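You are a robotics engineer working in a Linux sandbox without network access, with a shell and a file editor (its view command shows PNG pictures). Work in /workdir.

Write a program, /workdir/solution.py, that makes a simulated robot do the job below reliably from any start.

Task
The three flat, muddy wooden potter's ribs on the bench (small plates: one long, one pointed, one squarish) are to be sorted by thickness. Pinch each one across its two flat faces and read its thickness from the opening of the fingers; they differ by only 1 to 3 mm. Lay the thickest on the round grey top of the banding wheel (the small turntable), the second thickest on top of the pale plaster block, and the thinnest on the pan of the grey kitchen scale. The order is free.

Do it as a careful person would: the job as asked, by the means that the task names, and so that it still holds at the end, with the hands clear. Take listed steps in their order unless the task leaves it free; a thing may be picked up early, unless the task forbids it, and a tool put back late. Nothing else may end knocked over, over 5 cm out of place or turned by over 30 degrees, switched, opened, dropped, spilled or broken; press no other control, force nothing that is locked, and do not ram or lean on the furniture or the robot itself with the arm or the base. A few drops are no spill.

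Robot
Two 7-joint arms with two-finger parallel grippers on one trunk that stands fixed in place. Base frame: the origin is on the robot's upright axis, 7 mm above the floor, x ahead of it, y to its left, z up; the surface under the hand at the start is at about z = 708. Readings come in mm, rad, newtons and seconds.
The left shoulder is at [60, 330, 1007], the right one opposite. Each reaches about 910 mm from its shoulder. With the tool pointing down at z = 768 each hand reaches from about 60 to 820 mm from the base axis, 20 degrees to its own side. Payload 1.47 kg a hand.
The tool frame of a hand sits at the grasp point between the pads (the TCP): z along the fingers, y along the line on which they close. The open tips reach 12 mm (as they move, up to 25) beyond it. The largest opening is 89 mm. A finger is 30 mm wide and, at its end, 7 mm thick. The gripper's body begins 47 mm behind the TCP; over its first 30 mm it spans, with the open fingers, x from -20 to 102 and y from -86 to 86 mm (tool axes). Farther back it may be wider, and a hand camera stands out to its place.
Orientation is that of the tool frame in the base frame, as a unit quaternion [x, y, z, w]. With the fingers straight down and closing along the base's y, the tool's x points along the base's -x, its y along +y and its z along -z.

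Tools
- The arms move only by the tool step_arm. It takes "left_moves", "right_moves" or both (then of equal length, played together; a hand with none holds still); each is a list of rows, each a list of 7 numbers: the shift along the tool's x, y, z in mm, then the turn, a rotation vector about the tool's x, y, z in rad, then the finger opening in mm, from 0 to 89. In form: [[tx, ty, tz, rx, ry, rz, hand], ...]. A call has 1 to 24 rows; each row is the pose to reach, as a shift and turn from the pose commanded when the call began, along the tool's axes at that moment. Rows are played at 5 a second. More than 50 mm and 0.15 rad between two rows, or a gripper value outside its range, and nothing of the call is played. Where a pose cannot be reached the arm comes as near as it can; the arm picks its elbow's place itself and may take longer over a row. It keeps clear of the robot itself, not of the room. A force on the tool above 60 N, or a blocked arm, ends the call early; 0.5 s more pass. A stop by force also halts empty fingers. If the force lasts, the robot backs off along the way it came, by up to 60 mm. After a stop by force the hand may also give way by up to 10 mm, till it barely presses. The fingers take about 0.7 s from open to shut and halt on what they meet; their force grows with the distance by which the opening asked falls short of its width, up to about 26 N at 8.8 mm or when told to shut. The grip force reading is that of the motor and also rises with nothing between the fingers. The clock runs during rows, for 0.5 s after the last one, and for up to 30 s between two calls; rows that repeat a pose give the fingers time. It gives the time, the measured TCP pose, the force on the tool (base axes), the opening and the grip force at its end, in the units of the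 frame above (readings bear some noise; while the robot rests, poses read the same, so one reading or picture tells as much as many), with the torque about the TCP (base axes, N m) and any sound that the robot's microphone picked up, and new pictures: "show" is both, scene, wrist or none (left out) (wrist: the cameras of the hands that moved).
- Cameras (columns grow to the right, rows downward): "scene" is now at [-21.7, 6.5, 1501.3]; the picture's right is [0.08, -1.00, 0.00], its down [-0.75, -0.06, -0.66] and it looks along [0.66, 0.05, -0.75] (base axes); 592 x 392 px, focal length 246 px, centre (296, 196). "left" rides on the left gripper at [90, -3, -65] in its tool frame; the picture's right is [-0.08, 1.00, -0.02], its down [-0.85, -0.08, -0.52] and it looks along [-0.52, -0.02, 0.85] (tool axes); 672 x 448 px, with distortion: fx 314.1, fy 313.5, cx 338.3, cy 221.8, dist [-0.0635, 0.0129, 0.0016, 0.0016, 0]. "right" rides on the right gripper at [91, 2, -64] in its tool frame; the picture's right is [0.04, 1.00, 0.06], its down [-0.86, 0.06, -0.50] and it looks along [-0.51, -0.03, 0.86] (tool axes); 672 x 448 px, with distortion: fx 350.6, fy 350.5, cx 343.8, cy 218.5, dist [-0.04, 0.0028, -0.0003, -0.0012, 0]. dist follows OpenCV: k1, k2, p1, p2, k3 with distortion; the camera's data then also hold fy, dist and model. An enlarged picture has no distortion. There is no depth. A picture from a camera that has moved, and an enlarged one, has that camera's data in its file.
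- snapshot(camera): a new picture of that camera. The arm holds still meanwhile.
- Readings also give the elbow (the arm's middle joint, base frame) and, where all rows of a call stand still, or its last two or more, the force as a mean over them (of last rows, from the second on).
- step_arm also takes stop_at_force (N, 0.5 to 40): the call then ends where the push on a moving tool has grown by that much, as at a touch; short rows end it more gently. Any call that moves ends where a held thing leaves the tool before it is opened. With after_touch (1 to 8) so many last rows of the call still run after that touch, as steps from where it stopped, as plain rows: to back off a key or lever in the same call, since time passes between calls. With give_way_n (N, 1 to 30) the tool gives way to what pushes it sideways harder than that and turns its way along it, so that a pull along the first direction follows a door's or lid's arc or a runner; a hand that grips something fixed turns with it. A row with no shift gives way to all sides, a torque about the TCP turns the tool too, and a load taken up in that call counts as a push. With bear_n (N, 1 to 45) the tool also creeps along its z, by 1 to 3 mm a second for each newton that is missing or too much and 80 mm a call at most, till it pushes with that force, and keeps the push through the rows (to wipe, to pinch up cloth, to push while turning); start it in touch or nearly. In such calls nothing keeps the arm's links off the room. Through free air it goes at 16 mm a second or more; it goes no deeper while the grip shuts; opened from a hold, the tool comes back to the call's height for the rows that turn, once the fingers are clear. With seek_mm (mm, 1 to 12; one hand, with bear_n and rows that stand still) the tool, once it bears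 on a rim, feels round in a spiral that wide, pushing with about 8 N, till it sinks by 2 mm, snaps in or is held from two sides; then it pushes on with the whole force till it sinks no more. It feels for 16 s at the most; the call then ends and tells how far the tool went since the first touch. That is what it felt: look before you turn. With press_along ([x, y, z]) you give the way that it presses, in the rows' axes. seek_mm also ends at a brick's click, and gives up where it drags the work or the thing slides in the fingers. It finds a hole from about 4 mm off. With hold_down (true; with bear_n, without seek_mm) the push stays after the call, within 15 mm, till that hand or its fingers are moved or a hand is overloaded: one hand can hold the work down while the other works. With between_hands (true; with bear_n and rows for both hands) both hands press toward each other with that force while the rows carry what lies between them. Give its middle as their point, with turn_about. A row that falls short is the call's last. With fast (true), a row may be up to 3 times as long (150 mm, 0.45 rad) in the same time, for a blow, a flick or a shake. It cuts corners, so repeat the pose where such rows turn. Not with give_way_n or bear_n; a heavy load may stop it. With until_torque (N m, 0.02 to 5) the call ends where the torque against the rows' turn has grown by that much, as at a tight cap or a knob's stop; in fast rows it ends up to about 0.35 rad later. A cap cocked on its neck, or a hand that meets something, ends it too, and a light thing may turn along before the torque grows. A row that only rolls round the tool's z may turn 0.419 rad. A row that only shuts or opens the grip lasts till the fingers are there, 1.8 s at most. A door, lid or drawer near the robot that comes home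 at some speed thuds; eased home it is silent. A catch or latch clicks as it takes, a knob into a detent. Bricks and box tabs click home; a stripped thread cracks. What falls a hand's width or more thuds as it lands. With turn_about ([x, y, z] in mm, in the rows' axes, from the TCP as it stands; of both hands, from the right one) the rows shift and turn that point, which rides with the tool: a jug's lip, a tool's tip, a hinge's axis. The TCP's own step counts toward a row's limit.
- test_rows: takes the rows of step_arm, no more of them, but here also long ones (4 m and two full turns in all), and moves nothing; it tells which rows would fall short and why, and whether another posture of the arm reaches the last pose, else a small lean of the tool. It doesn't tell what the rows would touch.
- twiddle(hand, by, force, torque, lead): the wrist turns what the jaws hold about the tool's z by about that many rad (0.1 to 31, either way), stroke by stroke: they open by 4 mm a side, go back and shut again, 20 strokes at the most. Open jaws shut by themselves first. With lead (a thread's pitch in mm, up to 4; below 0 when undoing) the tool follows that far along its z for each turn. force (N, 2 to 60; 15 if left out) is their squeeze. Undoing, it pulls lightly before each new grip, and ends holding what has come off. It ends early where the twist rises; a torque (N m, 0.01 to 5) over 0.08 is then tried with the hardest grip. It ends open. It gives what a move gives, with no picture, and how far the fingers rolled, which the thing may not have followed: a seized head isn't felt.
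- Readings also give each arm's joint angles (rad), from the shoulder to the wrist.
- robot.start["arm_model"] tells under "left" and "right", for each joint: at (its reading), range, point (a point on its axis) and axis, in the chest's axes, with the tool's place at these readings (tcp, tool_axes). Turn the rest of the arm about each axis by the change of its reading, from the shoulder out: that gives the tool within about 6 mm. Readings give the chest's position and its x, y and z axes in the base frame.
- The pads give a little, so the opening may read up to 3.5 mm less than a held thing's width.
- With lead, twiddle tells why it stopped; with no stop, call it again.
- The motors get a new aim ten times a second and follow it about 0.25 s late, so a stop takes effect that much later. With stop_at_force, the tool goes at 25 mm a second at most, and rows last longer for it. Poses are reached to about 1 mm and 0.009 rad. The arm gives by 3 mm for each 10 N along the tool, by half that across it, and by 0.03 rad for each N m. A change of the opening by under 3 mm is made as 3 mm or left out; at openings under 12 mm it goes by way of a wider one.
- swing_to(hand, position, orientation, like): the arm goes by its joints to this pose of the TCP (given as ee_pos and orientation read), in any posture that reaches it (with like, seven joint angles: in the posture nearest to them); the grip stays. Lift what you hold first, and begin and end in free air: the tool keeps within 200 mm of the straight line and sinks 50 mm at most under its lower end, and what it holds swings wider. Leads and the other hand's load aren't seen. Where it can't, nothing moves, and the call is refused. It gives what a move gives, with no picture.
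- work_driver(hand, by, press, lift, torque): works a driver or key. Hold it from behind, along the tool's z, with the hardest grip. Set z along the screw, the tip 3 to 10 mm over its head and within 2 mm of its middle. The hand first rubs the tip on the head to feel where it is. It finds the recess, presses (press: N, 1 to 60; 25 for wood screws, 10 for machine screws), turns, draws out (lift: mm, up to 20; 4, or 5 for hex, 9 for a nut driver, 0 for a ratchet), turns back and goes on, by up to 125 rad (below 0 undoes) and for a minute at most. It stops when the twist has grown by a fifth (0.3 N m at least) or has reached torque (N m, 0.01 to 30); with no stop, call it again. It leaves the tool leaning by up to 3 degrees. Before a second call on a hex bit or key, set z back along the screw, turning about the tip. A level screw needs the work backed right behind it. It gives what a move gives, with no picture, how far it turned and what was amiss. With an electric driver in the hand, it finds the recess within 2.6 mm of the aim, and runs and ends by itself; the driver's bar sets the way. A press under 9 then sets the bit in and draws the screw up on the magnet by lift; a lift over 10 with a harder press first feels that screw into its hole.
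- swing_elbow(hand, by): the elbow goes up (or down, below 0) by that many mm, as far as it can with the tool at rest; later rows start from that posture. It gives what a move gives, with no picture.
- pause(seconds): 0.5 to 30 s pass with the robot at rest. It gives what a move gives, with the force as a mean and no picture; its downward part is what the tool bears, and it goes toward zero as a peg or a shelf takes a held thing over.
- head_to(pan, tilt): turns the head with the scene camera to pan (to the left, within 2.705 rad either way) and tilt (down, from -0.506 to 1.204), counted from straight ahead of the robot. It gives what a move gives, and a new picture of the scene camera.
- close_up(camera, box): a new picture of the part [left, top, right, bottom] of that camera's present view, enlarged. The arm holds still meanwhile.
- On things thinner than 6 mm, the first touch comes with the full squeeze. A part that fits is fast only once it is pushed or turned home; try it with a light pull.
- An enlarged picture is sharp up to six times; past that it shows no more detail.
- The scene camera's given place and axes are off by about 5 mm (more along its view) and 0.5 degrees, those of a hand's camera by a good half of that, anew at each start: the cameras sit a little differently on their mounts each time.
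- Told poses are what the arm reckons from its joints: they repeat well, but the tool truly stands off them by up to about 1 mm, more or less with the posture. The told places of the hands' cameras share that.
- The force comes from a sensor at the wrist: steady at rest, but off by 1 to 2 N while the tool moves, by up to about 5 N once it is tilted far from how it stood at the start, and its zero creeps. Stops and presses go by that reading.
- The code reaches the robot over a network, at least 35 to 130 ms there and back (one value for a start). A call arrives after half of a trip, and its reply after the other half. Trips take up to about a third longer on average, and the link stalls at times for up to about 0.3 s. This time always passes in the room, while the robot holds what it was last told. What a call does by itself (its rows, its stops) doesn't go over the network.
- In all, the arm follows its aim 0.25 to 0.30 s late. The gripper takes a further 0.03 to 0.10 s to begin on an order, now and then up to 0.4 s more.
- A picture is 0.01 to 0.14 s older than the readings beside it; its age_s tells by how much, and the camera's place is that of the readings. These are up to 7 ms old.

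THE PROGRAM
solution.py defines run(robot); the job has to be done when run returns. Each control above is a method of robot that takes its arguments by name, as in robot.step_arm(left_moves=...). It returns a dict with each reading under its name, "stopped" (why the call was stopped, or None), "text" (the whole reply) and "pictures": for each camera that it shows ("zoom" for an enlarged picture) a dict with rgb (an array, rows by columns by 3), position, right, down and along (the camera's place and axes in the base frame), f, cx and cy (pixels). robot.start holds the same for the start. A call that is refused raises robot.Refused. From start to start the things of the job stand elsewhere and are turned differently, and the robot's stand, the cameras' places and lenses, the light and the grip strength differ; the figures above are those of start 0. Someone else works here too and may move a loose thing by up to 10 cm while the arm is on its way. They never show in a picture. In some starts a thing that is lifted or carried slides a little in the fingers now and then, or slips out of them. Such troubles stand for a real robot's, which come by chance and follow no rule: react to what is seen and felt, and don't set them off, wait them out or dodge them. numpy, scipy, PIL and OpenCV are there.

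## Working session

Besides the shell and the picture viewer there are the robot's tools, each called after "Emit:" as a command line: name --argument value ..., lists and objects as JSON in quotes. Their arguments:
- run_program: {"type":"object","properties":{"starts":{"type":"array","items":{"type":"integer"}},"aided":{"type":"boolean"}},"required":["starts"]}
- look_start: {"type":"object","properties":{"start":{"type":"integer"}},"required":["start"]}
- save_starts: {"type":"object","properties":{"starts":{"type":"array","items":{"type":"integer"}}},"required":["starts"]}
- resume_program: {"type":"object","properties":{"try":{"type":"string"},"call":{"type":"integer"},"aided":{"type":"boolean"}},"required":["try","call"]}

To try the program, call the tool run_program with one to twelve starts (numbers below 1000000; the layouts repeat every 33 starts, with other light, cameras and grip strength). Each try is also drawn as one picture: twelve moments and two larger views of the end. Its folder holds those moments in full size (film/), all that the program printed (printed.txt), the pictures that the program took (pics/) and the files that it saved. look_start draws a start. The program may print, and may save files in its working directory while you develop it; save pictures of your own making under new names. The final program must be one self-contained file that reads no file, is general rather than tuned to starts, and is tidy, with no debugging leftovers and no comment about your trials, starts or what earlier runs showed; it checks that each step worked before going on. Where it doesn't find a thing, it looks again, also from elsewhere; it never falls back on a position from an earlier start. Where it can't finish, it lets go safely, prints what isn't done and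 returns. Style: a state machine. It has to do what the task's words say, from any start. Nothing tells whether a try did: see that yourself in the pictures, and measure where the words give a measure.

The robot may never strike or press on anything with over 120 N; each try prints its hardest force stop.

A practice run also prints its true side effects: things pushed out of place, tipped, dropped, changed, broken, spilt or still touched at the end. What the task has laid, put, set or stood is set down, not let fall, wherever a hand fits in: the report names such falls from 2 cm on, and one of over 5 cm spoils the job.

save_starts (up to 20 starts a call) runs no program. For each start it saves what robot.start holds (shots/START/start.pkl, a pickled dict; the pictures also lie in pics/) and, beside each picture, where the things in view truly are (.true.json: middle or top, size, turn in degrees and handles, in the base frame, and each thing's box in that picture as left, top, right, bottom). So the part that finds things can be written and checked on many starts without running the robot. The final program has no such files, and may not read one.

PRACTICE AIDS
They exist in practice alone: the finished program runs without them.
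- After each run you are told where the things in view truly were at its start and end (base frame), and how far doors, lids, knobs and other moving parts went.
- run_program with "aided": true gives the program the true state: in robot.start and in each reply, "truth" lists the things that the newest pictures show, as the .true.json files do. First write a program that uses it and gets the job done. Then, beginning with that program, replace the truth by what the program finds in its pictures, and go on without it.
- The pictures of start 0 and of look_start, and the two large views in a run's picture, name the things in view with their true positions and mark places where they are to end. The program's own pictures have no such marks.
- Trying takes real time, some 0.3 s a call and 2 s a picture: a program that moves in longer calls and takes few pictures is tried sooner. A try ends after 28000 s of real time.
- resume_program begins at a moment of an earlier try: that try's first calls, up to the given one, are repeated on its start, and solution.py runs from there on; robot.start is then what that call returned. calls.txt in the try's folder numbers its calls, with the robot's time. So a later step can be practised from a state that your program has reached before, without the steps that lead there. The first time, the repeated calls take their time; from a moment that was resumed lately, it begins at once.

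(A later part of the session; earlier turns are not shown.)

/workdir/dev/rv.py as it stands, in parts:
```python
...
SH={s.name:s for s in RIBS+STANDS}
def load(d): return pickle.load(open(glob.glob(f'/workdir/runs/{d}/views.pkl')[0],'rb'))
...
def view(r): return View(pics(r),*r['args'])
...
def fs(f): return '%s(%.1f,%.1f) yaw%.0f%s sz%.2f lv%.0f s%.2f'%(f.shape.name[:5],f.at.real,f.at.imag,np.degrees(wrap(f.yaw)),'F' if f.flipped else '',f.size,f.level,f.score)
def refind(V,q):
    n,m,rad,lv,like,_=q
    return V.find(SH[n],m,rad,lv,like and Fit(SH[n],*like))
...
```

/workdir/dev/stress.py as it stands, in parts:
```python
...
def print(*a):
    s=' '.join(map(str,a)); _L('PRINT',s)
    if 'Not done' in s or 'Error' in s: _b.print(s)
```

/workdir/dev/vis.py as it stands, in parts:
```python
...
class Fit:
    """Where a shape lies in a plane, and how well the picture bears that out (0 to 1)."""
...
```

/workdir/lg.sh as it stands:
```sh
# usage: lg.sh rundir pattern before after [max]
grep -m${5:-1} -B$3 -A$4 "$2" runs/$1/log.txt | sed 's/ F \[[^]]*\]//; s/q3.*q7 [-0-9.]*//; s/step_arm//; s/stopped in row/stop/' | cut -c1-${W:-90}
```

View /workdir/a.png

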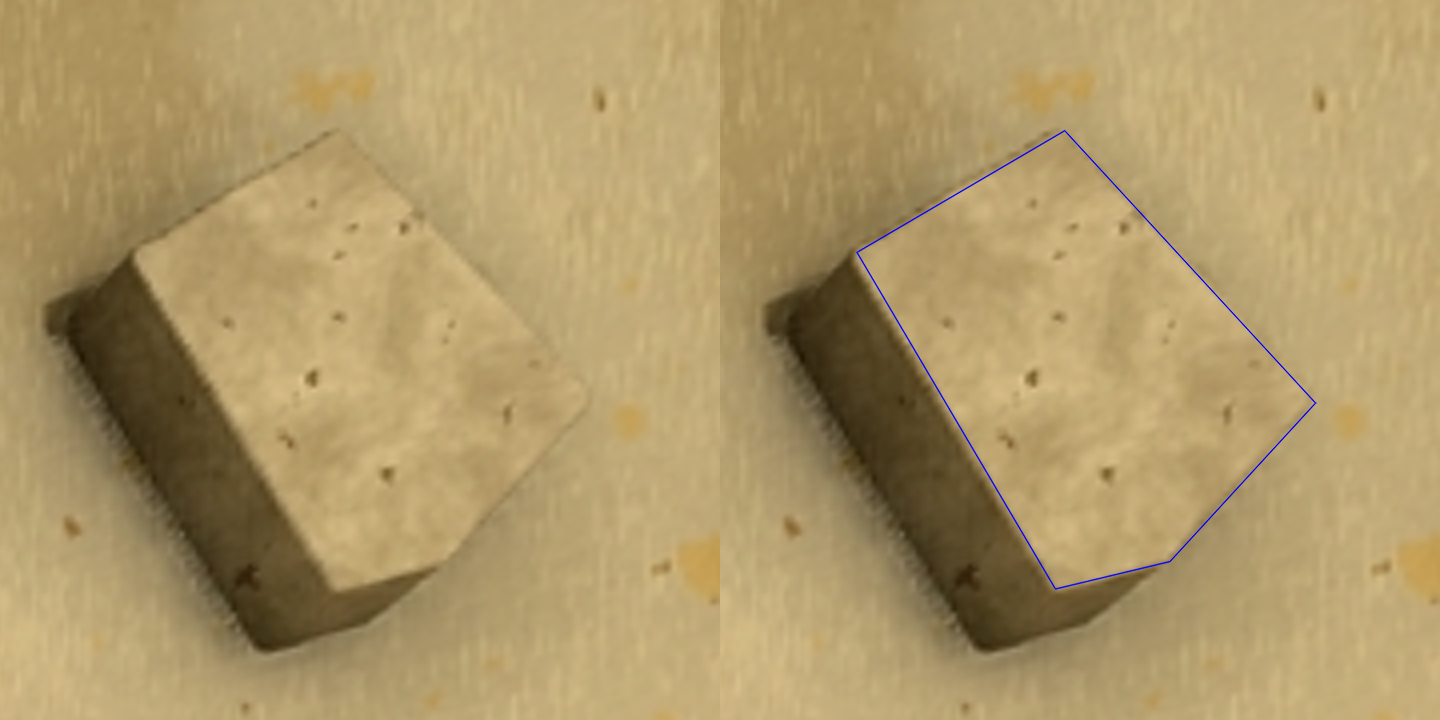

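Emit:
run_program --starts '[100,101,102,103,104,105,106,107,108,109,110,111]' --aided true

```text
start 100: the program did not end by itself; ended at 289 s after 161 calls; force stops 0; side effects: square rib is still touched; picture: runs/021_start100/film.png
truly, at the start (base frame, mm): long wooden rib middle [429.0, 199.0, 728.0], turned 88.0 degrees; banding wheel top [753.0, 81.0, 805.0], turned -105.0 degrees; pointed wooden rib middle [428.0, 47.0, 727.0], turned 171.0 degrees; plaster block middle [403.0, -361.0, 741.0], turned -76.0 degrees; square wooden rib middle [305.0, -119.0, 727.0], turned 135.0 degrees; kitchen scale pan top [659.0, -280.0, 742.0], turned -85.0 degrees; kitchen scale tare button middle [560.0, -343.0, 743.0], slid to -0.0 (shut 0.0, open 2.0); kitchen scale middle [641.0, -281.0, 733.0], turned -85.0 degrees; red glaze brush middle [621.0, -436.0, 731.0], turned -15.0 degrees; black slip brush middle [606.0, -498.0, 731.0], turned 1.0 degrees; blue jar lid middle [860.0, -421.0, 823.0], turned -90.0 degrees; calliper leg middle [557.0, 5.0, 732.0], turned to 0.0 degrees (shut 0.0, open 70.0); blue glaze jar middle [860.0, -421.0, 776.0], turned -90.0 degrees; lid callipers middle [598.0, -11.0, 727.0], turned -89.0 degrees; green slip bowl middle [650.0, -655.0, 753.0], turned -95.0 degrees; green jar lid middle [879.0, -553.0, 823.0], turned -103.0 degrees
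truly, at the end (base frame, mm): long wooden rib middle [429.0, 199.0, 728.0], turned 88.0 degrees; banding wheel top [753.0, 81.0, 805.0], turned -105.0 degrees; pointed wooden rib middle [408.0, 47.0, 727.0], turned 167.0 degrees; plaster block middle [403.0, -361.0, 741.0], turned -76.0 degrees; square wooden rib middle [385.0, -141.0, 727.0], turned -69.0 degrees; kitchen scale pan top [659.0, -280.0, 742.0], turned -85.0 degrees; calliper leg middle [557.0, 5.0, 732.0], turned to 0.0 degrees (shut 0.0, open 70.0); lid callipers middle [598.0, -11.0, 727.0], turned -89.0 degrees; kitchen scale tare button middle [560.0, -343.0, 743.0], slid to -0.0 (shut 0.0, open 2.0); kitchen scale middle [641.0, -281.0, 733.0], turned -85.0 degrees; left cupboard door middle [278.0, -234.0, 405.0], turned to 0.0 degrees (shut 0.0, open 100.0); top bench drawer middle [486.0, 198.0, 584.0], slid to 0.0 (shut 0.0, open 360.0); red glaze brush middle [621.0, -436.0, 731.0], turned -15.0 degrees; banding wheel middle [753.0, 81.0, 749.0], turned -105.0 degrees; black slip brush middle [606.0, -498.0, 731.0], turned 1.0 degrees; banding wheel top middle [753.0, 81.0, 797.0], turned to -0.0 degrees (shut 0.0, open 360.0)
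truly, parts that move: kitchen scale tare button slides from 0 (shut) to 2 (open) mm: -0 at the start, -0 to -0 on the way, -0 at the end; calliper leg turns from 0 (shut) to 70 (open) degrees: 0 at the start, 0 to 0 on the way, 0 at the end; banding wheel top turns from 0 (shut) to 360 (open) degrees: -0 at the start, -0 to -0 on the way, -0 at the end; top bench drawer slides from 0 (shut) to 360 (open) mm: 0 at the start, 0 to 0 on the way, 0 at the end; left cupboard door turns from 0 (shut) to 100 (open) degrees: 0 at the start, 0 to 0 on the way, 0 at the end; middle bench drawer slides from 0 (shut) to 360 (open) mm: -0 at the start, -0 to -0 on the way, -0 at the end
Across the pointed rib the fingers read 6.1 mm.
PUT_DOWN: stopped in row 4 (left hand): the held thing left the tool; the commanded pose is now the measured one
PICK: the squarish rib is not where it was
HAND_OVER: stopped in row 6 (left hand): the held thing left the tool; the commanded pose is now the measured one

start 101: the program ran to its end; ended at 371 s after 216 calls; force stops 0; side effects: none; picture: runs/021_start101/film.png
truly, at the start (base frame, mm): long wooden rib middle [491.0, 250.0, 723.0], turned 125.0 degrees; banding wheel top [793.0, 128.0, 800.0], turned -91.0 degrees; pointed wooden rib middle [427.0, 39.0, 722.0], turned -6.0 degrees; plaster block middle [381.0, -402.0, 736.0], turned -76.0 degrees; square wooden rib middle [342.0, -115.0, 722.0], turned -64.0 degrees; kitchen scale pan top [692.0, -206.0, 737.0], turned -98.0 degrees; kitchen scale tare button middle [582.0, -246.0, 738.0], slid to -0.0 (shut 0.0, open 2.0); kitchen scale middle [675.0, -204.0, 728.0], turned -98.0 degrees; red glaze brush middle [686.0, -359.0, 726.0], turned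 3.0 degrees; black slip brush middle [657.0, -444.0, 726.0], turned 3.0 degrees; calliper leg middle [535.0, 64.0, 728.0], turned to 0.0 degrees (shut 0.0, open 70.0); lid callipers middle [577.0, 78.0, 722.0], turned -50.0 degrees; blue jar lid middle [909.0, -361.0, 818.0], turned -88.0 degrees; green slip bowl middle [705.0, -600.0, 748.0], turned -93.0 degrees; blue glaze jar middle [909.0, -361.0, 771.0], turned -88.0 degrees
truly, at the end (base frame, mm): long wooden rib middle [790.0, 134.0, 804.0], turned 143.0 degrees; banding wheel top [793.0, 128.0, 800.0], turned -91.0 degrees; pointed wooden rib middle [386.0, -406.0, 756.0], turned -88.0 degrees; plaster block middle [381.0, -402.0, 736.0], turned -76.0 degrees; square wooden rib middle [696.0, -207.0, 740.0], turned 32.0 degrees; kitchen scale pan top [692.0, -206.0, 737.0], turned -98.0 degrees
truly, parts that move: kitchen scale tare button slides from 0 (shut) to 2 (open) mm: -0 at the start, -0 to -0 on the way, -0 at the end; calliper leg turns from 0 (shut) to 70 (open) degrees: 0 at the start, 0 to 0 on the way, 0 at the end; banding wheel top turns from 0 (shut) to 360 (open) degrees: -0 at the start, -0 to -0 on the way, 0 at the end; top bench drawer slides from 0 (shut) to 360 (open) mm: 0 at the start, 0 to 0 on the way, 0 at the end; left cupboard door turns from 0 (shut) to 100 (open) degrees: 0 at the start, 0 to 0 on the way, 0 at the end; middle bench drawer slides from 0 (shut) to 360 (open) mm: 0 at the start, 0 to 0 on the way, 0 at the end; right cupboard door turns from 0 (shut) to 100 (open) degrees: 0 at the start, 0 to 0 on the way, 0 at the end
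Across the long rib the fingers read 8.0 mm.
Across the pointed rib the fingers read 6.0 mm.
Across the squarish rib the fingers read 5.3 mm.
The long rib lies on the banding wheel.
The pointed rib lies on the plaster block.
The squarish rib lies on the kitchen scale.

start 102: the program ran to its end; ended at 628 s after 366 calls; force stops 0; side effects: none; picture: runs/021_start102/film.png
truly, at the start (base frame, mm): long wooden rib middle [413.0, 395.0, 710.0], turned -120.0 degrees; banding wheel top [709.0, 190.0, 787.0], turned -91.0 degrees; pointed wooden rib middle [329.0, 245.0, 709.0], turned 97.0 degrees; plaster block middle [630.0, -215.0, 723.0], turned -59.0 degrees; square wooden rib middle [300.0, 94.0, 709.0], turned 12.0 degrees; kitchen scale pan top [653.0, -15.0, 724.0], turned -67.0 degrees; kitchen scale tare button middle [579.0, -106.0, 726.0], slid to -0.0 (shut 0.0, open 2.0); kitchen scale middle [637.0, -22.0, 715.0], turned -67.0 degrees; middle-sized clay ball middle [580.0, 411.0, 737.0]; calliper leg middle [489.0, 261.0, 715.0], turned to 0.0 degrees (shut 0.0, open 70.0); lid callipers middle [521.0, 231.0, 709.0], turned -111.0 degrees; small clay ball middle [700.0, 395.0, 734.0]; banding wheel top middle [709.0, 190.0, 779.0], turned to -0.0 degrees (shut 0.0, open 360.0); muddy round sponge middle [517.0, 634.0, 718.0]; red glaze brush middle [664.0, -329.0, 713.0], turned -5.0 degrees
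truly, at the end (base frame, mm): long wooden rib middle [707.0, 194.0, 791.0], turned 147.0 degrees; banding wheel top [709.0, 190.0, 787.0], turned -91.0 degrees; pointed wooden rib middle [633.0, -213.0, 743.0], turned 110.0 degrees; plaster block middle [630.0, -215.0, 723.0], turned -59.0 degrees; square wooden rib middle [657.0, -16.0, 727.0], turned 49.0 degrees; kitchen scale pan top [653.0, -15.0, 724.0], turned -67.0 degrees; wet clay dab middle [478.0, 701.0, 719.0]; muddy round sponge middle [517.0, 634.0, 718.0]; middle-sized clay ball middle [580.0, 411.0, 737.0]
truly, parts that move: kitchen scale tare button slides from 0 (shut) to 2 (open) mm: -0 at the start, -0 to -0 on the way, -0 at the end; calliper leg turns from 0 (shut) to 70 (open) degrees: 0 at the start, 0 to 0 on the way, 0 at the end; banding wheel top turns from 0 (shut) to 360 (open) degrees: -0 at the start, -0.1 to -0 on the way, -0.1 at the end; top bench drawer slides from 0 (shut) to 360 (open) mm: 0 at the start, 0 to 0 on the way, 0 at the end; left cupboard door turns from 0 (shut) to 100 (open) degrees: 0 at the start, 0 to 0 on the way, 0 at the end; middle bench drawer slides from 0 (shut) to 360 (open) mm: 0 at the start, 0 to 0 on the way, 0 at the end
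Across the long rib the fingers read 8.0 mm.
Across the pointed rib the fingers read 6.0 mm.
PUT_DOWN: stopped in row 12 (left hand): the held thing left the tool; the commanded pose is now the measured one
HAND_OVER: stopped in row 4 (left hand): the held thing left the tool; the commanded pose is now the measured one
Across the squarish rib the fingers read 5.2 mm.
DELIVER: stopped in row 19 (right hand): the held thing left the tool; the commanded pose is now the measured one
DELIVER: stopped in row 12 (right hand): the held thing left the tool; the commanded pose is now the measured one
DELIVER: stopped in row 4 (right hand): the held thing left the tool; the commanded pose is now the measured one
DELIVER: the plaster block is not where it was
RECOVER: stopped in row 2 (right hand): the held thing left the tool; the commanded pose is now the measured one
The long rib lies on the banding wheel.
The pointed rib lies on the plaster block.
The squarish rib lies on the kitchen scale.

start 103: the program ran to its end; ended at 451 s after 254 calls; force stops 0; side effects: none; picture: runs/021_start103/film.png
truly, at the start (base frame, mm): long wooden rib middle [484.0, 74.0, 724.0], turned -12.0 degrees; banding wheel top [781.0, 107.0, 801.0], turned -105.0 degrees; pointed wooden rib middle [330.0, 64.0, 723.0], turned -75.0 degrees; plaster block middle [332.0, -356.0, 737.0], turned -55.0 degrees; square wooden rib middle [342.0, -80.0, 723.0], turned 119.0 degrees; kitchen scale pan top [693.0, -219.0, 738.0], turned -85.0 degrees; kitchen scale tare button middle [594.0, -283.0, 739.0], slid to -0.0 (shut 0.0, open 2.0); red glaze brush middle [646.0, -412.0, 727.0], turned -13.0 degrees; black slip brush middle [632.0, -475.0, 727.0], turned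 3.0 degrees; kitchen scale middle [675.0, -221.0, 729.0], turned -85.0 degrees; calliper leg middle [555.0, 71.0, 729.0], turned to 0.0 degrees (shut 0.0, open 70.0); lid callipers middle [599.0, 68.0, 723.0], turned -72.0 degrees
truly, at the end (base frame, mm): long wooden rib middle [783.0, 110.0, 805.0], turned 141.0 degrees; banding wheel top [781.0, 107.0, 801.0], turned -106.0 degrees; pointed wooden rib middle [337.0, -361.0, 757.0], turned -65.0 degrees; plaster block middle [332.0, -356.0, 737.0], turned -55.0 degrees; square wooden rib middle [688.0, -217.0, 741.0], turned -148.0 degrees; kitchen scale pan top [693.0, -219.0, 738.0], turned -85.0 degrees; wet clay dab middle [608.0, 634.0, 733.0]
truly, parts that move: kitchen scale tare button slides from 0 (shut) to 2 (open) mm: -0 at the start, -0 to -0 on the way, -0 at the end; calliper leg turns from 0 (shut) to 70 (open) degrees: 0 at the start, 0 to 0 on the way, 0 at the end; banding wheel top turns from 0 (shut) to 360 (open) degrees: -0 at the start, -0.3 to -0 on the way, -0.3 at the end; top bench drawer slides from 0 (shut) to 360 (open) mm: 0 at the start, 0 to 0 on the way, 0 at the end; left cupboard door turns from 0 (shut) to 100 (open) degrees: 0 at the start, 0 to 0 on the way, 0 at the end; middle bench drawer slides from 0 (shut) to 360 (open) mm: 0 at the start, 0 to 0 on the way, 0 at the end
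Across the long rib the fingers read 8.1 mm.
Across the pointed rib the fingers read 5.9 mm.
Across the squarish rib the fingers read 5.3 mm.
PUT_DOWN: stopped in row 15 (left hand): the held thing left the tool; the commanded pose is now the measured one
PICK: stopped in row 3 (left hand): the held thing left the tool; the commanded pose is now the measured one
The long rib lies on the banding wheel.
The pointed rib lies on the plaster block.
The squarish rib lies on the kitchen scale.

start 104: the program ran to its end; ended at 443 s after 285 calls; force stops 0; side effects: none; picture: runs/021_start104/film.png
truly, at the start (base frame, mm): long wooden rib middle [495.0, 199.0, 720.0], turned -4.0 degrees; banding wheel top [772.0, 176.0, 797.0], turned -94.0 degrees; pointed wooden rib middle [408.0, 54.0, 719.0], turned 82.0 degrees; plaster block middle [499.0, -258.0, 733.0], turned -8.0 degrees; square wooden rib middle [392.0, -134.0, 718.0], turned 27.0 degrees; kitchen scale pan top [699.0, -196.0, 734.0], turned -73.0 degrees; calliper leg middle [594.0, 51.0, 724.0], turned to 0.0 degrees (shut 0.0, open 70.0); lid callipers middle [623.0, 18.0, 719.0], turned -116.0 degrees; middle-sized clay ball middle [654.0, 388.0, 747.0]; banding wheel top middle [772.0, 176.0, 789.0], turned to -0.0 degrees (shut 0.0, open 360.0); kitchen scale tare button middle [615.0, -278.0, 735.0], slid to -0.0 (shut 0.0, open 2.0); banding wheel middle [772.0, 176.0, 741.0], turned -94.0 degrees; top bench drawer middle [487.0, 264.0, 576.0], slid to 0.0 (shut 0.0, open 360.0); small clay ball middle [771.0, 363.0, 744.0]; kitchen scale middle [682.0, -201.0, 725.0], turned -73.0 degrees
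truly, at the end (base frame, mm): long wooden rib middle [777.0, 173.0, 801.0], turned -33.0 degrees; banding wheel top [772.0, 176.0, 797.0], turned -94.0 degrees; pointed wooden rib middle [508.0, -256.0, 753.0], turned -19.0 degrees; plaster block middle [499.0, -258.0, 733.0], turned -8.0 degrees; square wooden rib middle [702.0, -198.0, 736.0], turned 33.0 degrees; kitchen scale pan top [699.0, -196.0, 734.0], turned -73.0 degrees; wet clay dab middle [576.0, 686.0, 729.0]; muddy round sponge middle [609.0, 616.0, 727.0]
truly, parts that move: calliper leg turns from 0 (shut) to 70 (open) degrees: 0 at the start, 0 to 0 on the way, 0 at the end; banding wheel top turns from 0 (shut) to 360 (open) degrees: -0 at the start, -0 to -0 on the way, -0 at the end; kitchen scale tare button slides from 0 (shut) to 2 (open) mm: -0 at the start, -0 to -0 on the way, -0 at the end; top bench drawer slides from 0 (shut) to 360 (open) mm: 0 at the start, 0 to 0 on the way, 0 at the end; left cupboard door turns from 0 (shut) to 100 (open) degrees: 0 at the start, 0 to 0 on the way, 0 at the end; middle bench drawer slides from 0 (shut) to 360 (open) mm: -0 at the start, -0 to -0 on the way, -0 at the end
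HAND_OVER: stopped in row 1 (left hand): the held thing left the tool; the commanded pose is now the measured one
Across the long rib the fingers read 8.0 mm.
Across the pointed rib the fingers read 6.0 mm.
Across the squarish rib the fingers read 5.2 mm.
PICK: stopped in row 3 (left hand): the held thing left the tool; the commanded pose is now the measured one
DELIVER: stopped in row 2 (right hand): the held thing left the tool; the commanded pose is now the measured one
The long rib lies on the banding wheel.
The pointed rib lies on the plaster block.
The squarish rib lies on the kitchen scale.

start 105: the program ran to its end; ended at 412 s after 233 calls; force stops 0; side effects: none; picture: runs/021_start105/film.png
truly, at the start (base frame, mm): long wooden rib middle [524.0, 243.0, 709.0], turned 93.0 degrees; banding wheel top [810.0, 100.0, 786.0], turned -106.0 degrees; pointed wooden rib middle [447.0, 83.0, 708.0], turned -110.0 degrees; plaster block middle [444.0, -374.0, 722.0], turned -148.0 degrees; square wooden rib middle [410.0, -179.0, 708.0], turned -114.0 degrees; kitchen scale pan top [727.0, -102.0, 723.0], turned -100.0 degrees; kitchen scale tare button middle [615.0, -138.0, 725.0], slid to -0.0 (shut 0.0, open 2.0); kitchen scale middle [709.0, -99.0, 714.0], turned -100.0 degrees; calliper leg middle [574.0, 129.0, 714.0], turned to 0.0 degrees (shut 0.0, open 70.0); lid callipers middle [605.0, 98.0, 708.0], turned -114.0 degrees; red glaze brush middle [670.0, -417.0, 712.0], turned -14.0 degrees; black slip brush middle [656.0, -480.0, 712.0], turned 2.0 degrees
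truly, at the end (base frame, mm): long wooden rib middle [813.0, 96.0, 790.0], turned -39.0 degrees; banding wheel top [810.0, 100.0, 786.0], turned -106.0 degrees; pointed wooden rib middle [445.0, -378.0, 742.0], turned 19.0 degrees; plaster block middle [444.0, -374.0, 722.0], turned -148.0 degrees; square wooden rib middle [718.0, -103.0, 726.0], turned -139.0 degrees; kitchen scale pan top [727.0, -102.0, 723.0], turned -100.0 degrees
truly, parts that move: kitchen scale tare button slides from 0 (shut) to 2 (open) mm: -0 at the start, -0 to -0 on the way, -0 at the end; calliper leg turns from 0 (shut) to 70 (open) degrees: 0 at the start, 0 to 0 on the way, 0 at the end; top bench drawer slides from 0 (shut) to 360 (open) mm: 0 at the start, 0 to 0 on the way, 0 at the end; banding wheel top turns from 0 (shut) to 360 (open) degrees: -0 at the start, -0.1 to -0 on the way, -0.1 at the end; left cupboard door turns from 0 (shut) to 100 (open) degrees: 0 at the start, 0 to 0 on the way, 0 at the end; middle bench drawer slides from 0 (shut) to 360 (open) mm: 0 at the start, 0 to 0 on the way, 0 at the end
Across the long rib the fingers read 8.1 mm.
Across the pointed rib the fingers read 5.9 mm.
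PICK: the squarish rib is not where it was
Across the squarish rib the fingers read 5.1 mm.
The long rib lies on the banding wheel.
The pointed rib lies on the plaster block.
The squarish rib lies on the kitchen scale.

start 106: the program ran to its end; ended at 554 s after 325 calls; force stops 0; side effects: none; picture: runs/021_start106/film.png
truly, at the start (base frame, mm): long wooden rib middle [378.0, 411.0, 722.0], turned 111.0 degrees; banding wheel top [752.0, 231.0, 798.0], turned -107.0 degrees; pointed wooden rib middle [375.0, 254.0, 721.0], turned 119.0 degrees; plaster block middle [581.0, -184.0, 735.0], turned -108.0 degrees; square wooden rib middle [371.0, 85.0, 720.0], turned 16.0 degrees; kitchen scale pan top [681.0, 12.0, 736.0], turned -96.0 degrees; kitchen scale tare button middle [571.0, -31.0, 737.0], slid to -0.0 (shut 0.0, open 2.0); calliper leg middle [520.0, 276.0, 726.0], turned to 0.0 degrees (shut 0.0, open 70.0); kitchen scale middle [663.0, 14.0, 727.0], turned -96.0 degrees; lid callipers middle [564.0, 276.0, 720.0], turned -68.0 degrees; middle-sized clay ball middle [621.0, 456.0, 749.0]; red glaze brush middle [666.0, -288.0, 724.0], turned -8.0 degrees; banding wheel top middle [752.0, 231.0, 790.0], turned to -0.0 degrees (shut 0.0, open 360.0); small clay ball middle [740.0, 434.0, 746.0]; black slip brush middle [658.0, -352.0, 724.0], turned 8.0 degrees
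truly, at the end (base frame, mm): long wooden rib middle [753.0, 234.0, 802.0], turned 152.0 degrees; banding wheel top [752.0, 231.0, 798.0], turned -107.0 degrees; pointed wooden rib middle [588.0, -188.0, 755.0], turned 62.0 degrees; plaster block middle [582.0, -184.0, 735.0], turned -108.0 degrees; square wooden rib middle [684.0, 8.0, 738.0], turned -3.0 degrees; kitchen scale pan top [681.0, 12.0, 736.0], turned -96.0 degrees; muddy round sponge middle [570.0, 682.0, 729.0]; wet clay dab middle [534.0, 751.0, 730.0]
truly, parts that move: kitchen scale tare button slides from 0 (shut) to 2 (open) mm: -0 at the start, -0 to -0 on the way, -0 at the end; calliper leg turns from 0 (shut) to 70 (open) degrees: 0 at the start, 0 to 0 on the way, 0 at the end; banding wheel top turns from 0 (shut) to 360 (open) degrees: -0 at the start, -0 to 0.1 on the way, -0 at the end; top bench drawer slides from 0 (shut) to 360 (open) mm: 0 at the start, 0 to 0 on the way, 0 at the end; left cupboard door turns from 0 (shut) to 100 (open) degrees: 0 at the start, 0 to 0 on the way, 0 at the end; middle bench drawer slides from 0 (shut) to 360 (open) mm: -0 at the start, -0 to -0 on the way, -0 at the end
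Across the long rib the fingers read 8.1 mm.
Across the pointed rib the fingers read 6.0 mm.
Across the squarish rib the fingers read 4.8 mm.
DELIVER: stopped in row 5 (right hand): the held thing left the tool; the commanded pose is now the measured one
DELIVER: stopped in row 7 (left hand): the held thing left the tool; the commanded pose is now the measured one
PICK: the squarish rib has left the fingers
DELIVER: stopped in row 11 (left hand): the held thing left the tool; the commanded pose is now the measured one
The long rib lies on the banding wheel.
The pointed rib lies on the plaster block.
The squarish rib lies on the kitchen scale.

start 107: the program ran to its end; ended at 393 s after 237 calls; force stops 0; side effects: none; picture: runs/021_start107/film.png
truly, at the start (base frame, mm): long wooden rib middle [400.0, 446.0, 711.0], turned 46.0 degrees; banding wheel top [729.0, 232.0, 788.0], turned -72.0 degrees; pointed wooden rib middle [353.0, 244.0, 710.0], turned -98.0 degrees; plaster block middle [445.0, -238.0, 724.0], turned 37.0 degrees; square wooden rib middle [328.0, 86.0, 709.0], turned 129.0 degrees; kitchen scale pan top [678.0, -21.0, 725.0], turned -71.0 degrees; kitchen scale tare button middle [599.0, -108.0, 726.0], slid to -0.0 (shut 0.0, open 2.0); kitchen scale middle [661.0, -27.0, 716.0], turned -71.0 degrees; red glaze brush middle [654.0, -299.0, 713.0], turned -9.0 degrees; calliper leg middle [535.0, 254.0, 715.0], turned to 0.0 degrees (shut 0.0, open 70.0); black slip brush middle [646.0, -363.0, 713.0], turned 7.0 degrees; middle-sized clay ball middle [616.0, 445.0, 738.0]; lid callipers middle [575.0, 236.0, 710.0], turned -93.0 degrees; banding wheel top middle [729.0, 232.0, 779.0], turned to -0.0 degrees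 (shut 0.0, open 360.0); blue jar lid middle [890.0, -259.0, 806.0], turned -84.0 degrees
truly, at the end (base frame, mm): long wooden rib middle [733.0, 228.0, 792.0], turned 150.0 degrees; banding wheel top [729.0, 232.0, 788.0], turned -72.0 degrees; pointed wooden rib middle [445.0, -233.0, 744.0], turned -151.0 degrees; plaster block middle [445.0, -238.0, 724.0], turned 37.0 degrees; square wooden rib middle [682.0, -21.0, 727.0], turned 45.0 degrees; kitchen scale pan top [678.0, -21.0, 725.0], turned -71.0 degrees; wet clay dab middle [531.0, 741.0, 719.0]; muddy round sponge middle [566.0, 672.0, 718.0]
truly, parts that move: kitchen scale tare button slides from 0 (shut) to 2 (open) mm: -0 at the start, -0 to -0 on the way, -0 at the end; calliper leg turns from 0 (shut) to 70 (open) degrees: 0 at the start, 0 to 0 on the way, 0 at the end; banding wheel top turns from 0 (shut) to 360 (open) degrees: -0 at the start, -0 to 0.2 on the way, 0.2 at the end; top bench drawer slides from 0 (shut) to 360 (open) mm: 0 at the start, 0 to 0 on the way, 0 at the end; left cupboard door turns from 0 (shut) to 100 (open) degrees: 0 at the start, 0 to 0 on the way, 0 at the end; middle bench drawer slides from 0 (shut) to 360 (open) mm: 0 at the start, 0 to 0 on the way, 0 at the end
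Across the long rib the fingers read 7.9 mm.
PICK: the pointed rib is not where it was
Across the pointed rib the fingers read 5.9 mm.
Across the squarish rib the fingers read 5.3 mm.
The long rib lies on the banding wheel.
The pointed rib lies on the plaster block.
The squarish rib lies on the kitchen scale.

start 108: the program did not end by itself; ended at 9 s after 7 calls; force stops 0; side effects: none; picture: runs/021_start108/film.png
truly, at the start (base frame, mm): long wooden rib middle [438.0, 256.0, 710.0], turned -163.0 degrees; banding wheel top [740.0, 245.0, 787.0], turned -104.0 degrees; pointed wooden rib middle [319.0, 81.0, 709.0], turned 144.0 degrees; plaster block middle [421.0, -341.0, 723.0], turned -92.0 degrees; square wooden rib middle [371.0, -40.0, 708.0], turned 2.0 degrees; kitchen scale pan top [716.0, -109.0, 724.0], turned -82.0 degrees; kitchen scale tare button middle [621.0, -179.0, 725.0], slid to -0.0 (shut 0.0, open 2.0); kitchen scale middle [698.0, -112.0, 715.0], turned -82.0 degrees; red glaze brush middle [720.0, -268.0, 712.0], turned 3.0 degrees; black slip brush middle [693.0, -340.0, 712.0], turned 11.0 degrees; lid callipers middle [559.0, 94.0, 709.0], turned -140.0 degrees; calliper leg middle [545.0, 136.0, 714.0], turned to 0.0 degrees (shut 0.0, open 70.0); blue jar lid middle [930.0, -220.0, 805.0], turned -80.0 degrees; banding wheel top middle [740.0, 245.0, 779.0], turned to -0.0 degrees (shut 0.0, open 360.0); blue glaze jar middle [930.0, -220.0, 757.0], turned -80.0 degrees; green slip bowl middle [765.0, -486.0, 735.0], turned -85.0 degrees
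truly, at the end (base frame, mm): long wooden rib middle [438.0, 256.0, 710.0], turned -163.0 degrees; banding wheel top [740.0, 245.0, 787.0], turned -104.0 degrees; pointed wooden rib middle [319.0, 81.0, 709.0], turned 144.0 degrees; plaster block middle [421.0, -341.0, 723.0], turned -92.0 degrees; square wooden rib middle [371.0, -40.0, 708.0], turned 2.0 degrees; kitchen scale pan top [716.0, -109.0, 724.0], turned -82.0 degrees; muddy round sponge middle [541.0, 686.0, 717.0]; wet clay dab middle [501.0, 753.0, 719.0]; middle-sized clay ball middle [606.0, 463.0, 737.0]
truly, parts that move: kitchen scale tare button slides from 0 (shut) to 2 (open) mm: -0 at the start, -0 to -0 on the way, -0 at the end; calliper leg turns from 0 (shut) to 70 (open) degrees: 0 at the start, 0 to 0 on the way, 0 at the end; banding wheel top turns from 0 (shut) to 360 (open) degrees: -0 at the start, -0 to -0 on the way, -0 at the end

start 109: the program ran to its end; ended at 532 s after 319 calls; force stops 0; side effects: none; picture: runs/021_start109/film.png
truly, at the start (base frame, mm): long wooden rib middle [479.0, 107.0, 713.0], turned -119.0 degrees; banding wheel top [742.0, 142.0, 790.0], turned -92.0 degrees; pointed wooden rib middle [383.0, 11.0, 712.0], turned -95.0 degrees; plaster block middle [313.0, -192.0, 726.0], turned -26.0 degrees; square wooden rib middle [299.0, -57.0, 712.0], turned -66.0 degrees; kitchen scale pan top [673.0, -229.0, 727.0], turned -87.0 degrees; kitchen scale tare button middle [571.0, -289.0, 729.0], slid to -0.0 (shut 0.0, open 2.0); red glaze brush middle [618.0, -377.0, 716.0], turned 11.0 degrees; kitchen scale middle [655.0, -230.0, 718.0], turned -87.0 degrees; black slip brush middle [622.0, -438.0, 716.0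], turned 5.0 degrees; lid callipers middle [567.0, -42.0, 712.0], turned -140.0 degrees; blue jar lid middle [871.0, -346.0, 808.0], turned -86.0 degrees; green slip bowl middle [676.0, -591.0, 738.0], turned -91.0 degrees; calliper leg middle [554.0, 0.0, 718.0], turned to 0.0 degrees (shut 0.0, open 70.0); middle-sized clay ball middle [630.0, 370.0, 740.0]; banding wheel top middle [742.0, 142.0, 782.0], turned to -0.0 degrees (shut 0.0, open 360.0)
truly, at the end (base frame, mm): long wooden rib middle [745.0, 133.0, 794.0], turned -36.0 degrees; banding wheel top [742.0, 142.0, 790.0], turned -92.0 degrees; pointed wooden rib middle [318.0, -193.0, 746.0], turned -36.0 degrees; plaster block middle [313.0, -193.0, 726.0], turned -26.0 degrees; square wooden rib middle [669.0, -227.0, 730.0], turned -148.0 degrees; kitchen scale pan top [673.0, -229.0, 727.0], turned -87.0 degrees; wet clay dab middle [560.0, 670.0, 722.0]; muddy round sponge middle [591.0, 599.0, 721.0]
truly, parts that move: kitchen scale tare button slides from 0 (shut) to 2 (open) mm: -0 at the start, -0 to -0 on the way, -0 at the end; calliper leg turns from 0 (shut) to 70 (open) degrees: 0 at the start, 0 to 0 on the way, 0 at the end; banding wheel top turns from 0 (shut) to 360 (open) degrees: -0 at the start, -0 to 0.1 on the way, 0.1 at the end; top bench drawer slides from 0 (shut) to 360 (open) mm: 0 at the start, 0 to 0 on the way, 0 at the end; middle bench drawer slides from 0 (shut) to 360 (open) mm: 0 at the start, 0 to 0 on the way, 0 at the end; left cupboard door turns from 0 (shut) to 100 (open) degrees: 0 at the start, 0 to 0 on the way, 0 at the end; water bottle trigger turns from 0 (shut) to 20 (open) degrees: -0 at the start, -0 to -0 on the way, -0 at the end
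Across the long rib the fingers read 8.0 mm.
HAND_OVER: stopped in row 5 (left hand): the held thing left the tool; the commanded pose is now the measured one
Across the squarish rib the fingers read 5.1 mm.
Across the pointed rib the fingers read 6.0 mm.
PUT_DOWN: stopped in row 2 (left hand): the held thing left the tool; the commanded pose is now the measured one
DELIVER: stopped in row 8 (left hand): the held thing left the tool; the commanded pose is now the measured one
DELIVER: stopped in row 7 (right hand): the held thing left the tool; the commanded pose is now the measured one
The long rib lies on the banding wheel.
The pointed rib lies on the plaster block.
The squarish rib lies on the kitchen scale.

start 110: the program did not end by itself; ended at 142 s after 79 calls; force stops 0; side effects: none; picture: runs/021_start110/film.png
truly, at the start (base frame, mm): long wooden rib middle [477.0, 198.0, 717.0], turned -114.0 degrees; banding wheel top [747.0, 118.0, 794.0], turned -93.0 degrees; pointed wooden rib middle [337.0, 71.0, 716.0], turned -172.0 degrees; plaster block middle [325.0, -353.0, 730.0], turned 81.0 degrees; square wooden rib middle [338.0, -167.0, 716.0], turned 66.0 degrees; kitchen scale pan top [674.0, -267.0, 731.0], turned -106.0 degrees; calliper leg middle [528.0, 28.0, 722.0], turned to 0.0 degrees (shut 0.0, open 70.0); lid callipers middle [545.0, -13.0, 716.0], turned -134.0 degrees; kitchen scale tare button middle [559.0, -292.0, 732.0], slid to -0.0 (shut 0.0, open 2.0); banding wheel top middle [747.0, 118.0, 786.0], turned to -0.0 degrees (shut 0.0, open 360.0); banding wheel middle [747.0, 118.0, 738.0], turned -93.0 degrees; kitchen scale middle [657.0, -262.0, 722.0], turned -106.0 degrees; middle-sized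 clay ball middle [627.0, 352.0, 744.0]
truly, at the end (base frame, mm): long wooden rib middle [479.0, 207.0, 717.0], turned -112.0 degrees; banding wheel top [747.0, 118.0, 794.0], turned -93.0 degrees; pointed wooden rib middle [333.0, 69.0, 716.0], turned -88.0 degrees; plaster block middle [325.0, -353.0, 730.0], turned 81.0 degrees; square wooden rib middle [338.0, -167.0, 716.0], turned 66.0 degrees; kitchen scale pan top [674.0, -267.0, 731.0], turned -106.0 degrees; calliper leg middle [528.0, 28.0, 722.0], turned to 0.0 degrees (shut 0.0, open 70.0); lid callipers middle [545.0, -13.0, 716.0], turned -134.0 degrees; top bench drawer middle [460.0, 230.0, 573.0], slid to 0.0 (shut 0.0, open 360.0); banding wheel top middle [747.0, 118.0, 786.0], turned to -0.0 degrees (shut 0.0, open 360.0); middle-sized clay ball middle [627.0, 352.0, 744.0]; banding wheel middle [747.0, 118.0, 738.0], turned -93.0 degrees; kitchen scale tare button middle [559.0, -292.0, 732.0], slid to -0.0 (shut 0.0, open 2.0)
truly, parts that move: calliper leg turns from 0 (shut) to 70 (open) degrees: 0 at the start, 0 to 0 on the way, 0 at the end; kitchen scale tare button slides from 0 (shut) to 2 (open) mm: -0 at the start, -0 to -0 on the way, -0 at the end; banding wheel top turns from 0 (shut) to 360 (open) degrees: -0 at the start, -0 to -0 on the way, -0 at the end; top bench drawer slides from 0 (shut) to 360 (open) mm: 0 at the start, 0 to 0 on the way, 0 at the end; middle bench drawer slides from 0 (shut) to 360 (open) mm: 0 at the start, 0 to 0 on the way, 0 at the end; left cupboard door turns from 0 (shut) to 100 (open) degrees: 0 at the start, 0 to 0 on the way, 0 at the end
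Across the long rib the fingers read 8.1 mm.
HAND_OVER: stopped in row 17 (left hand): the held thing left the tool; the commanded pose is now the measured one

start 111: the program ran to its end; ended at 434 s after 265 calls; force stops 0; side effects: none; picture: runs/021_start111/film.png
truly, at the start (base frame, mm): long wooden rib middle [384.0, 154.0, 727.0], turned 10.0 degrees; banding wheel top [735.0, 121.0, 804.0], turned -112.0 degrees; pointed wooden rib middle [399.0, 19.0, 726.0], turned 58.0 degrees; plaster block middle [297.0, -252.0, 740.0], turned -169.0 degrees; square wooden rib middle [438.0, -115.0, 725.0], turned 56.0 degrees; kitchen scale pan top [642.0, -195.0, 741.0], turned -84.0 degrees; kitchen scale tare button middle [544.0, -261.0, 742.0], slid to -0.0 (shut 0.0, open 2.0); red glaze brush middle [602.0, -339.0, 729.0], turned -12.0 degrees; black slip brush middle [582.0, -446.0, 729.0], turned 1.0 degrees; kitchen scale middle [624.0, -197.0, 732.0], turned -84.0 degrees; blue jar lid middle [837.0, -373.0, 822.0], turned -90.0 degrees; calliper leg middle [513.0, 106.0, 731.0], turned to 0.0 degrees (shut 0.0, open 70.0); lid callipers middle [557.0, 103.0, 726.0], turned -72.0 degrees; blue glaze jar middle [837.0, -373.0, 774.0], turned -90.0 degrees; green slip bowl middle [624.0, -604.0, 751.0], turned -95.0 degrees; green jar lid middle [855.0, -505.0, 822.0], turned -103.0 degrees
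truly, at the end (base frame, mm): long wooden rib middle [735.0, 118.0, 808.0], turned -38.0 degrees; banding wheel top [735.0, 121.0, 804.0], turned -112.0 degrees; pointed wooden rib middle [300.0, -258.0, 760.0], turned -179.0 degrees; plaster block middle [297.0, -252.0, 740.0], turned -169.0 degrees; square wooden rib middle [647.0, -195.0, 743.0], turned 34.0 degrees; kitchen scale pan top [642.0, -195.0, 741.0], turned -84.0 degrees; wet clay dab middle [600.0, 663.0, 735.0]; green slip bowl middle [624.0, -604.0, 751.0], turned -95.0 degrees; black slip brush middle [582.0, -446.0, 729.0], turned 1.0 degrees; muddy round sponge middle [626.0, 590.0, 734.0]
truly, parts that move: kitchen scale tare button slides from 0 (shut) to 2 (open) mm: -0 at the start, -0 to -0 on the way, -0 at the end; calliper leg turns from 0 (shut) to 70 (open) degrees: 0 at the start, 0 to 0 on the way, 0 at the end; banding wheel top turns from 0 (shut) to 360 (open) degrees: -0 at the start, -0 to -0 on the way, 0 at the end; left cupboard door turns from 0 (shut) to 100 (open) degrees: 0 at the start, 0 to 0 on the way, 0 at the end; top bench drawer slides from 0 (shut) to 360 (open) mm: 0 at the start, 0 to 0 on the way, 0 at the end; middle bench drawer slides from 0 (shut) to 360 (open) mm: -0 at the start, -0 to -0 on the way, -0 at the end
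Across the long rib the fingers read 8.1 mm.
Across the pointed rib the fingers read 6.0 mm.
Across the squarish rib the fingers read 5.2 mm.
PICK: stopped in row 3 (left hand): the held thing left the tool; the commanded pose is now the measured one
DELIVER: stopped in row 6 (left hand): the held thing left the tool; the commanded pose is now the measured one
The long rib lies on the banding wheel.
The pointed rib lies on the plaster block.
The squarish rib lies on the kitchen scale.
```

```bash
cd /workdir; for s in 100 108 110; do echo == $s; ls runs/021_start$s | tr '\n' ' '; tail -n 4 runs/021_start$s/log.txt | cut -c1-130; tail -n 2 runs/021_start$s/calls.txt | cut -c1-160; tail -n 2 runs/021_start$s/printed.txt | cut -c1-200; done; free -m; nproc; cat /sys/fs/cgroup/memory.max /sys/fs/cgroup/memory.peak /sys/fs/cgroup/memory.events 2>/dev/null; dmesg 2>/dev/null | tail -5; df -h /workdir | tail -1; du -sh runs
```

```text
== 100
calls.txt film film.png log.txt pics printed.txt solution.py     find v38 r30 squar(385.4,-135.9) yaw-67 sz1.00 lv0 s0.85 next 0.28 
    again squar(385.4,-135.9) yaw-67 sz1.00 lv0 s0.85 slope 0.00 d 0.0
  #159 281.7 step_arm l [383.2, -136.3, 765.7] op 78.1 F [0.2, 0.2, -0.2] g 0.1 q3 -0.00 q7 -0.56  
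  #160 284.9 step_arm l [383.0, -136.2, 741.0] op 78.1 F [0.1, 0.4, 0.3] g 0.2 q3 0.00 q7 -0.56 stopped in row 13 (left hand): the
160 284.9 s step_arm
161 289.0 s step_arm
PICK: the squarish rib is not where it was
HAND_OVER: stopped in row 6 (left hand): the held thing left the tool; the commanded pose is now the measured one
== 108
calls.txt film film.png log.txt pics printed.txt solution.py   #2 7.3 swing_to l [279.9, 569.8, 1021.8] op 88.8 F [0.1, -0.1, 0.0] g 0.0 q3 -0.02 q7 0.01  
  #3 8.5 head_to r [279.6, -570.3, 1021.7] op 88.8 F [-0.1, 0.2, 0.4] g 0.1 q3 -0.02 q7 0.01  
    find v0 r700 bandi(750.2,232.9) yaw-11 sz1.00 lv0 s0.86 next 0.49 
    find v0 r700 plast(428.8,-353.4) yaw-94 sz1.02 lv0 s0.53 next 0.42 
6 8.8 s close_up
7 9.0 s close_up
== 110
calls.txt film film.png log.txt pics printed.txt solution.py    places ['bandi(754.2,112.8) yaw1 sz0.99 lv0 s0.79', 'kitch(676.6,-271.5) yaw-16 sz1.02 lv0 s0.75', 'plast(322.4,-349.2) yaw80 s
== plan pointed rib ('left', 0.0) bench 713.1 cpu 16
== approach pointed rib ('left', 0.0) bench 713.1 cpu 16
  #78 138.9 step_arm l [280.2, 570.0, 1022.0] op 88.8 F [0.0, 0.2, -0.2] g 0.1 q3 -0.02 q7 0.01  
78 138.9 s step_arm
79 141.6 s swing_to
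Across the long rib the fingers read 8.1 mm.
HAND_OVER: stopped in row 17 (left hand): the held thing left the tool; the commanded pose is now the measured one
               total        used        free      shared  buff/cache   available
Mem:            3983         350        3621          13         234        3633
Swap:              0           0           0
2
/dev/vda        252G  4.5G   77G   6% /
3.0G	runs
```

```bash
cd /workdir; cd dev; cat > t12.py <<'E'
from rv import *
n=bad=0; ds=[]
for d in sys.argv[1:]:
    for i,r in enumerate(load(d)):
        V=view(r)
        for q in r['finds']:
            if not q[5] or q[5][0][5]<(0.25 if q[3]<0 else 0.45): continue
            V.tint_weight=0.0 if q[3]<0 or q[2]==30 and abs(q[1])<60 else 0.4
            old=Fit(SH[q[0]],*q[5][0]); F=refind(V,q); n+=1
            if not F or abs(F[0].at-old.at)>1.5 or F[0].score<old.score-.03:
                bad+=1; print(d,i,fs(old),'->',F and fs(F[0]))
            else: ds.append(F[0].score-old.score)
print(n,'fits',bad,'differ; score change %.4f +- %.4f'%(np.mean(ds),np.std(ds)))
E
(python3 t12.py 021_start102 021_start106 019_start31 > /tmp/a.txt &  python3 t12.py 021_start109 021_start111 020_start23 > /tmp/b.txt; wait); cat /tmp/a.txt /tmp/b.txt | cut -c1-150
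```

```text
021_start102 28 bandi(716.5,194.7) yaw1 sz0.97 lv-81 s0.42 -> bandi(703.4,195.9) yaw0 sz0.93 lv-81 s0.45
021_start102 66 plast(633.6,-221.6) yaw-60 sz1.09 lv-34 s0.28 -> plast(638.2,-217.6) yaw-59 sz0.95 lv-34 s0.40
021_start106 20 bandi(757.4,241.0) yaw1 sz0.96 lv-81 s0.45 -> bandi(749.8,231.4) yaw-0 sz0.99 lv-81 s0.52
019_start31 104 bandi(771.3,142.7) yaw0 sz0.98 lv-81 s0.40 -> bandi(757.4,148.9) yaw1 sz0.95 lv-81 s0.45
483 fits 4 differ; score change 0.0004 +- 0.0063
021_start109 51 bandi(748.2,138.6) yaw1 sz0.98 lv-81 s0.38 -> bandi(733.4,133.7) yaw2 sz0.95 lv-81 s0.43
021_start111 29 bandi(741.2,118.4) yaw-0 sz0.95 lv-81 s0.37 -> bandi(732.8,120.6) yaw-1 sz0.98 lv-81 s0.42
021_start111 37 plast(292.1,-256.9) yaw-170 sz1.07 lv-34 s0.31 -> plast(295.4,-258.3) yaw-169 sz1.01 lv-34 s0.32
020_start23 36 bandi(716.1,122.4) yaw-1 sz1.01 lv0 s0.80 -> bandi(720.5,124.1) yaw-3 sz0.96 lv0 s0.81
020_start23 51 bandi(729.5,132.1) yaw1 sz0.93 lv-81 s0.42 -> bandi(711.3,146.5) yaw1 sz0.95 lv-81 s0.47
020_start23 59 plast(401.4,-323.4) yaw-8 sz0.98 lv-34 s0.34 -> plast(398.7,-311.2) yaw-7 sz0.98 lv-34 s0.27
347 fits 6 differ; score change 0.0003 +- 0.0056
```

```bash
cd /workdir; W=140 sh lg.sh 021_start102 "plaster block is not" 9 0; grep -h "share" runs/02[01]_start*/log.txt runs/019*/log.txt | awk '{print substr($4,1,5), $NF}' | sort | awk '{a[$1]=a[$1]" "$2} END{for(k in a) print k, a[k]}'
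```

```text
  #316 550.3  r [404.3, -90.7, 784.5] op 37.9 g 25.6   
     TRUE pointe [405.0, -86.0, 763.0] 133.0 0
  #317 551.2  r [404.3, -89.3, 784.1] op 37.9 g 25.4   
     TRUE pointe [405.0, -85.0, 763.0] 133.0 0
  #318 554.5  r [630.2, -216.7, 784.2] op 37.9 g 25.2   
     TRUE pointe [633.0, -213.0, 763.0] 110.0 0
    find v58 r30 point(0.7,-2.5) yaw58 sz1.04 lv0 s0.79 next 0.36 
    again point(0.7,-2.5) yaw58 sz1.04 lv0 s0.79 slope 0.00 d 0.1
    find v59 r12 plast(639.2,-214.2) yaw-56 sz1.05 lv-34 s0.19 next 0.11 share 0.54 -> 0.35
!! SETBACK the plaster block is not where it was
kitch  0.64 0.65 0.68 0.69 0.70 0.70 0.71 0.72 0.72 0.73 0.73 0.73 0.73 0.73 0.75 0.75 0.78
plast  0.35 0.50 0.56 0.62 0.64 0.68 0.68 0.69 0.69 0.70 0.70 0.70 0.72 0.73 0.74 0.74 0.74 0.78 0.81
bandi  0.70 0.74 0.75 0.75 0.76 0.76 0.77 0.77 0.78 0.78 0.78 0.79 0.79 0.79 0.81 0.83 0.84 0.86
```

```bash
cd /workdir/dev; python3 rv.py 021_start102:59 021_start102:66; grep "plast" ../runs/021_start102/log.txt | grep "find v" | grep -v r35 | cut -c1-90 | sed -n '1p;8,16p'
```

```text
    find v0 r700 plast(624.8,-221.8) yaw-60 sz1.00 lv0 s0.51 next 0.36 
    find v49 r700 plast(631.8,-217.4) yaw-59 sz1.03 lv0 s0.70 next 0.56 
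    find v53 r700 plast(630.2,-223.7) yaw-60 sz1.01 lv0 s0.51 next 0.41 
    find v54 r700 plast(631.9,-217.6) yaw-59 sz1.03 lv0 s0.69 next 0.54 
    find v59 r12 plast(639.2,-214.2) yaw-56 sz1.05 lv-34 s0.19 next 0.11 share 0.54 -> 0.3
    find v60 r700 plast(630.1,-223.7) yaw-60 sz1.01 lv0 s0.51 next 0.41 
    find v61 r700 plast(631.6,-217.5) yaw-59 sz1.03 lv0 s0.70 next 0.54 
    find v66 r12 plast(633.6,-221.6) yaw-60 sz1.09 lv-34 s0.28 next 0.13 share 0.50 -> 0.5
    find v67 r700 plast(631.9,-217.4) yaw-59 sz1.03 lv0 s0.65 next 0.57 
    find v68 r700 plast(760.9,178.3) yaw-127 sz0.91 lv0 s0.41 next 0.41 
```

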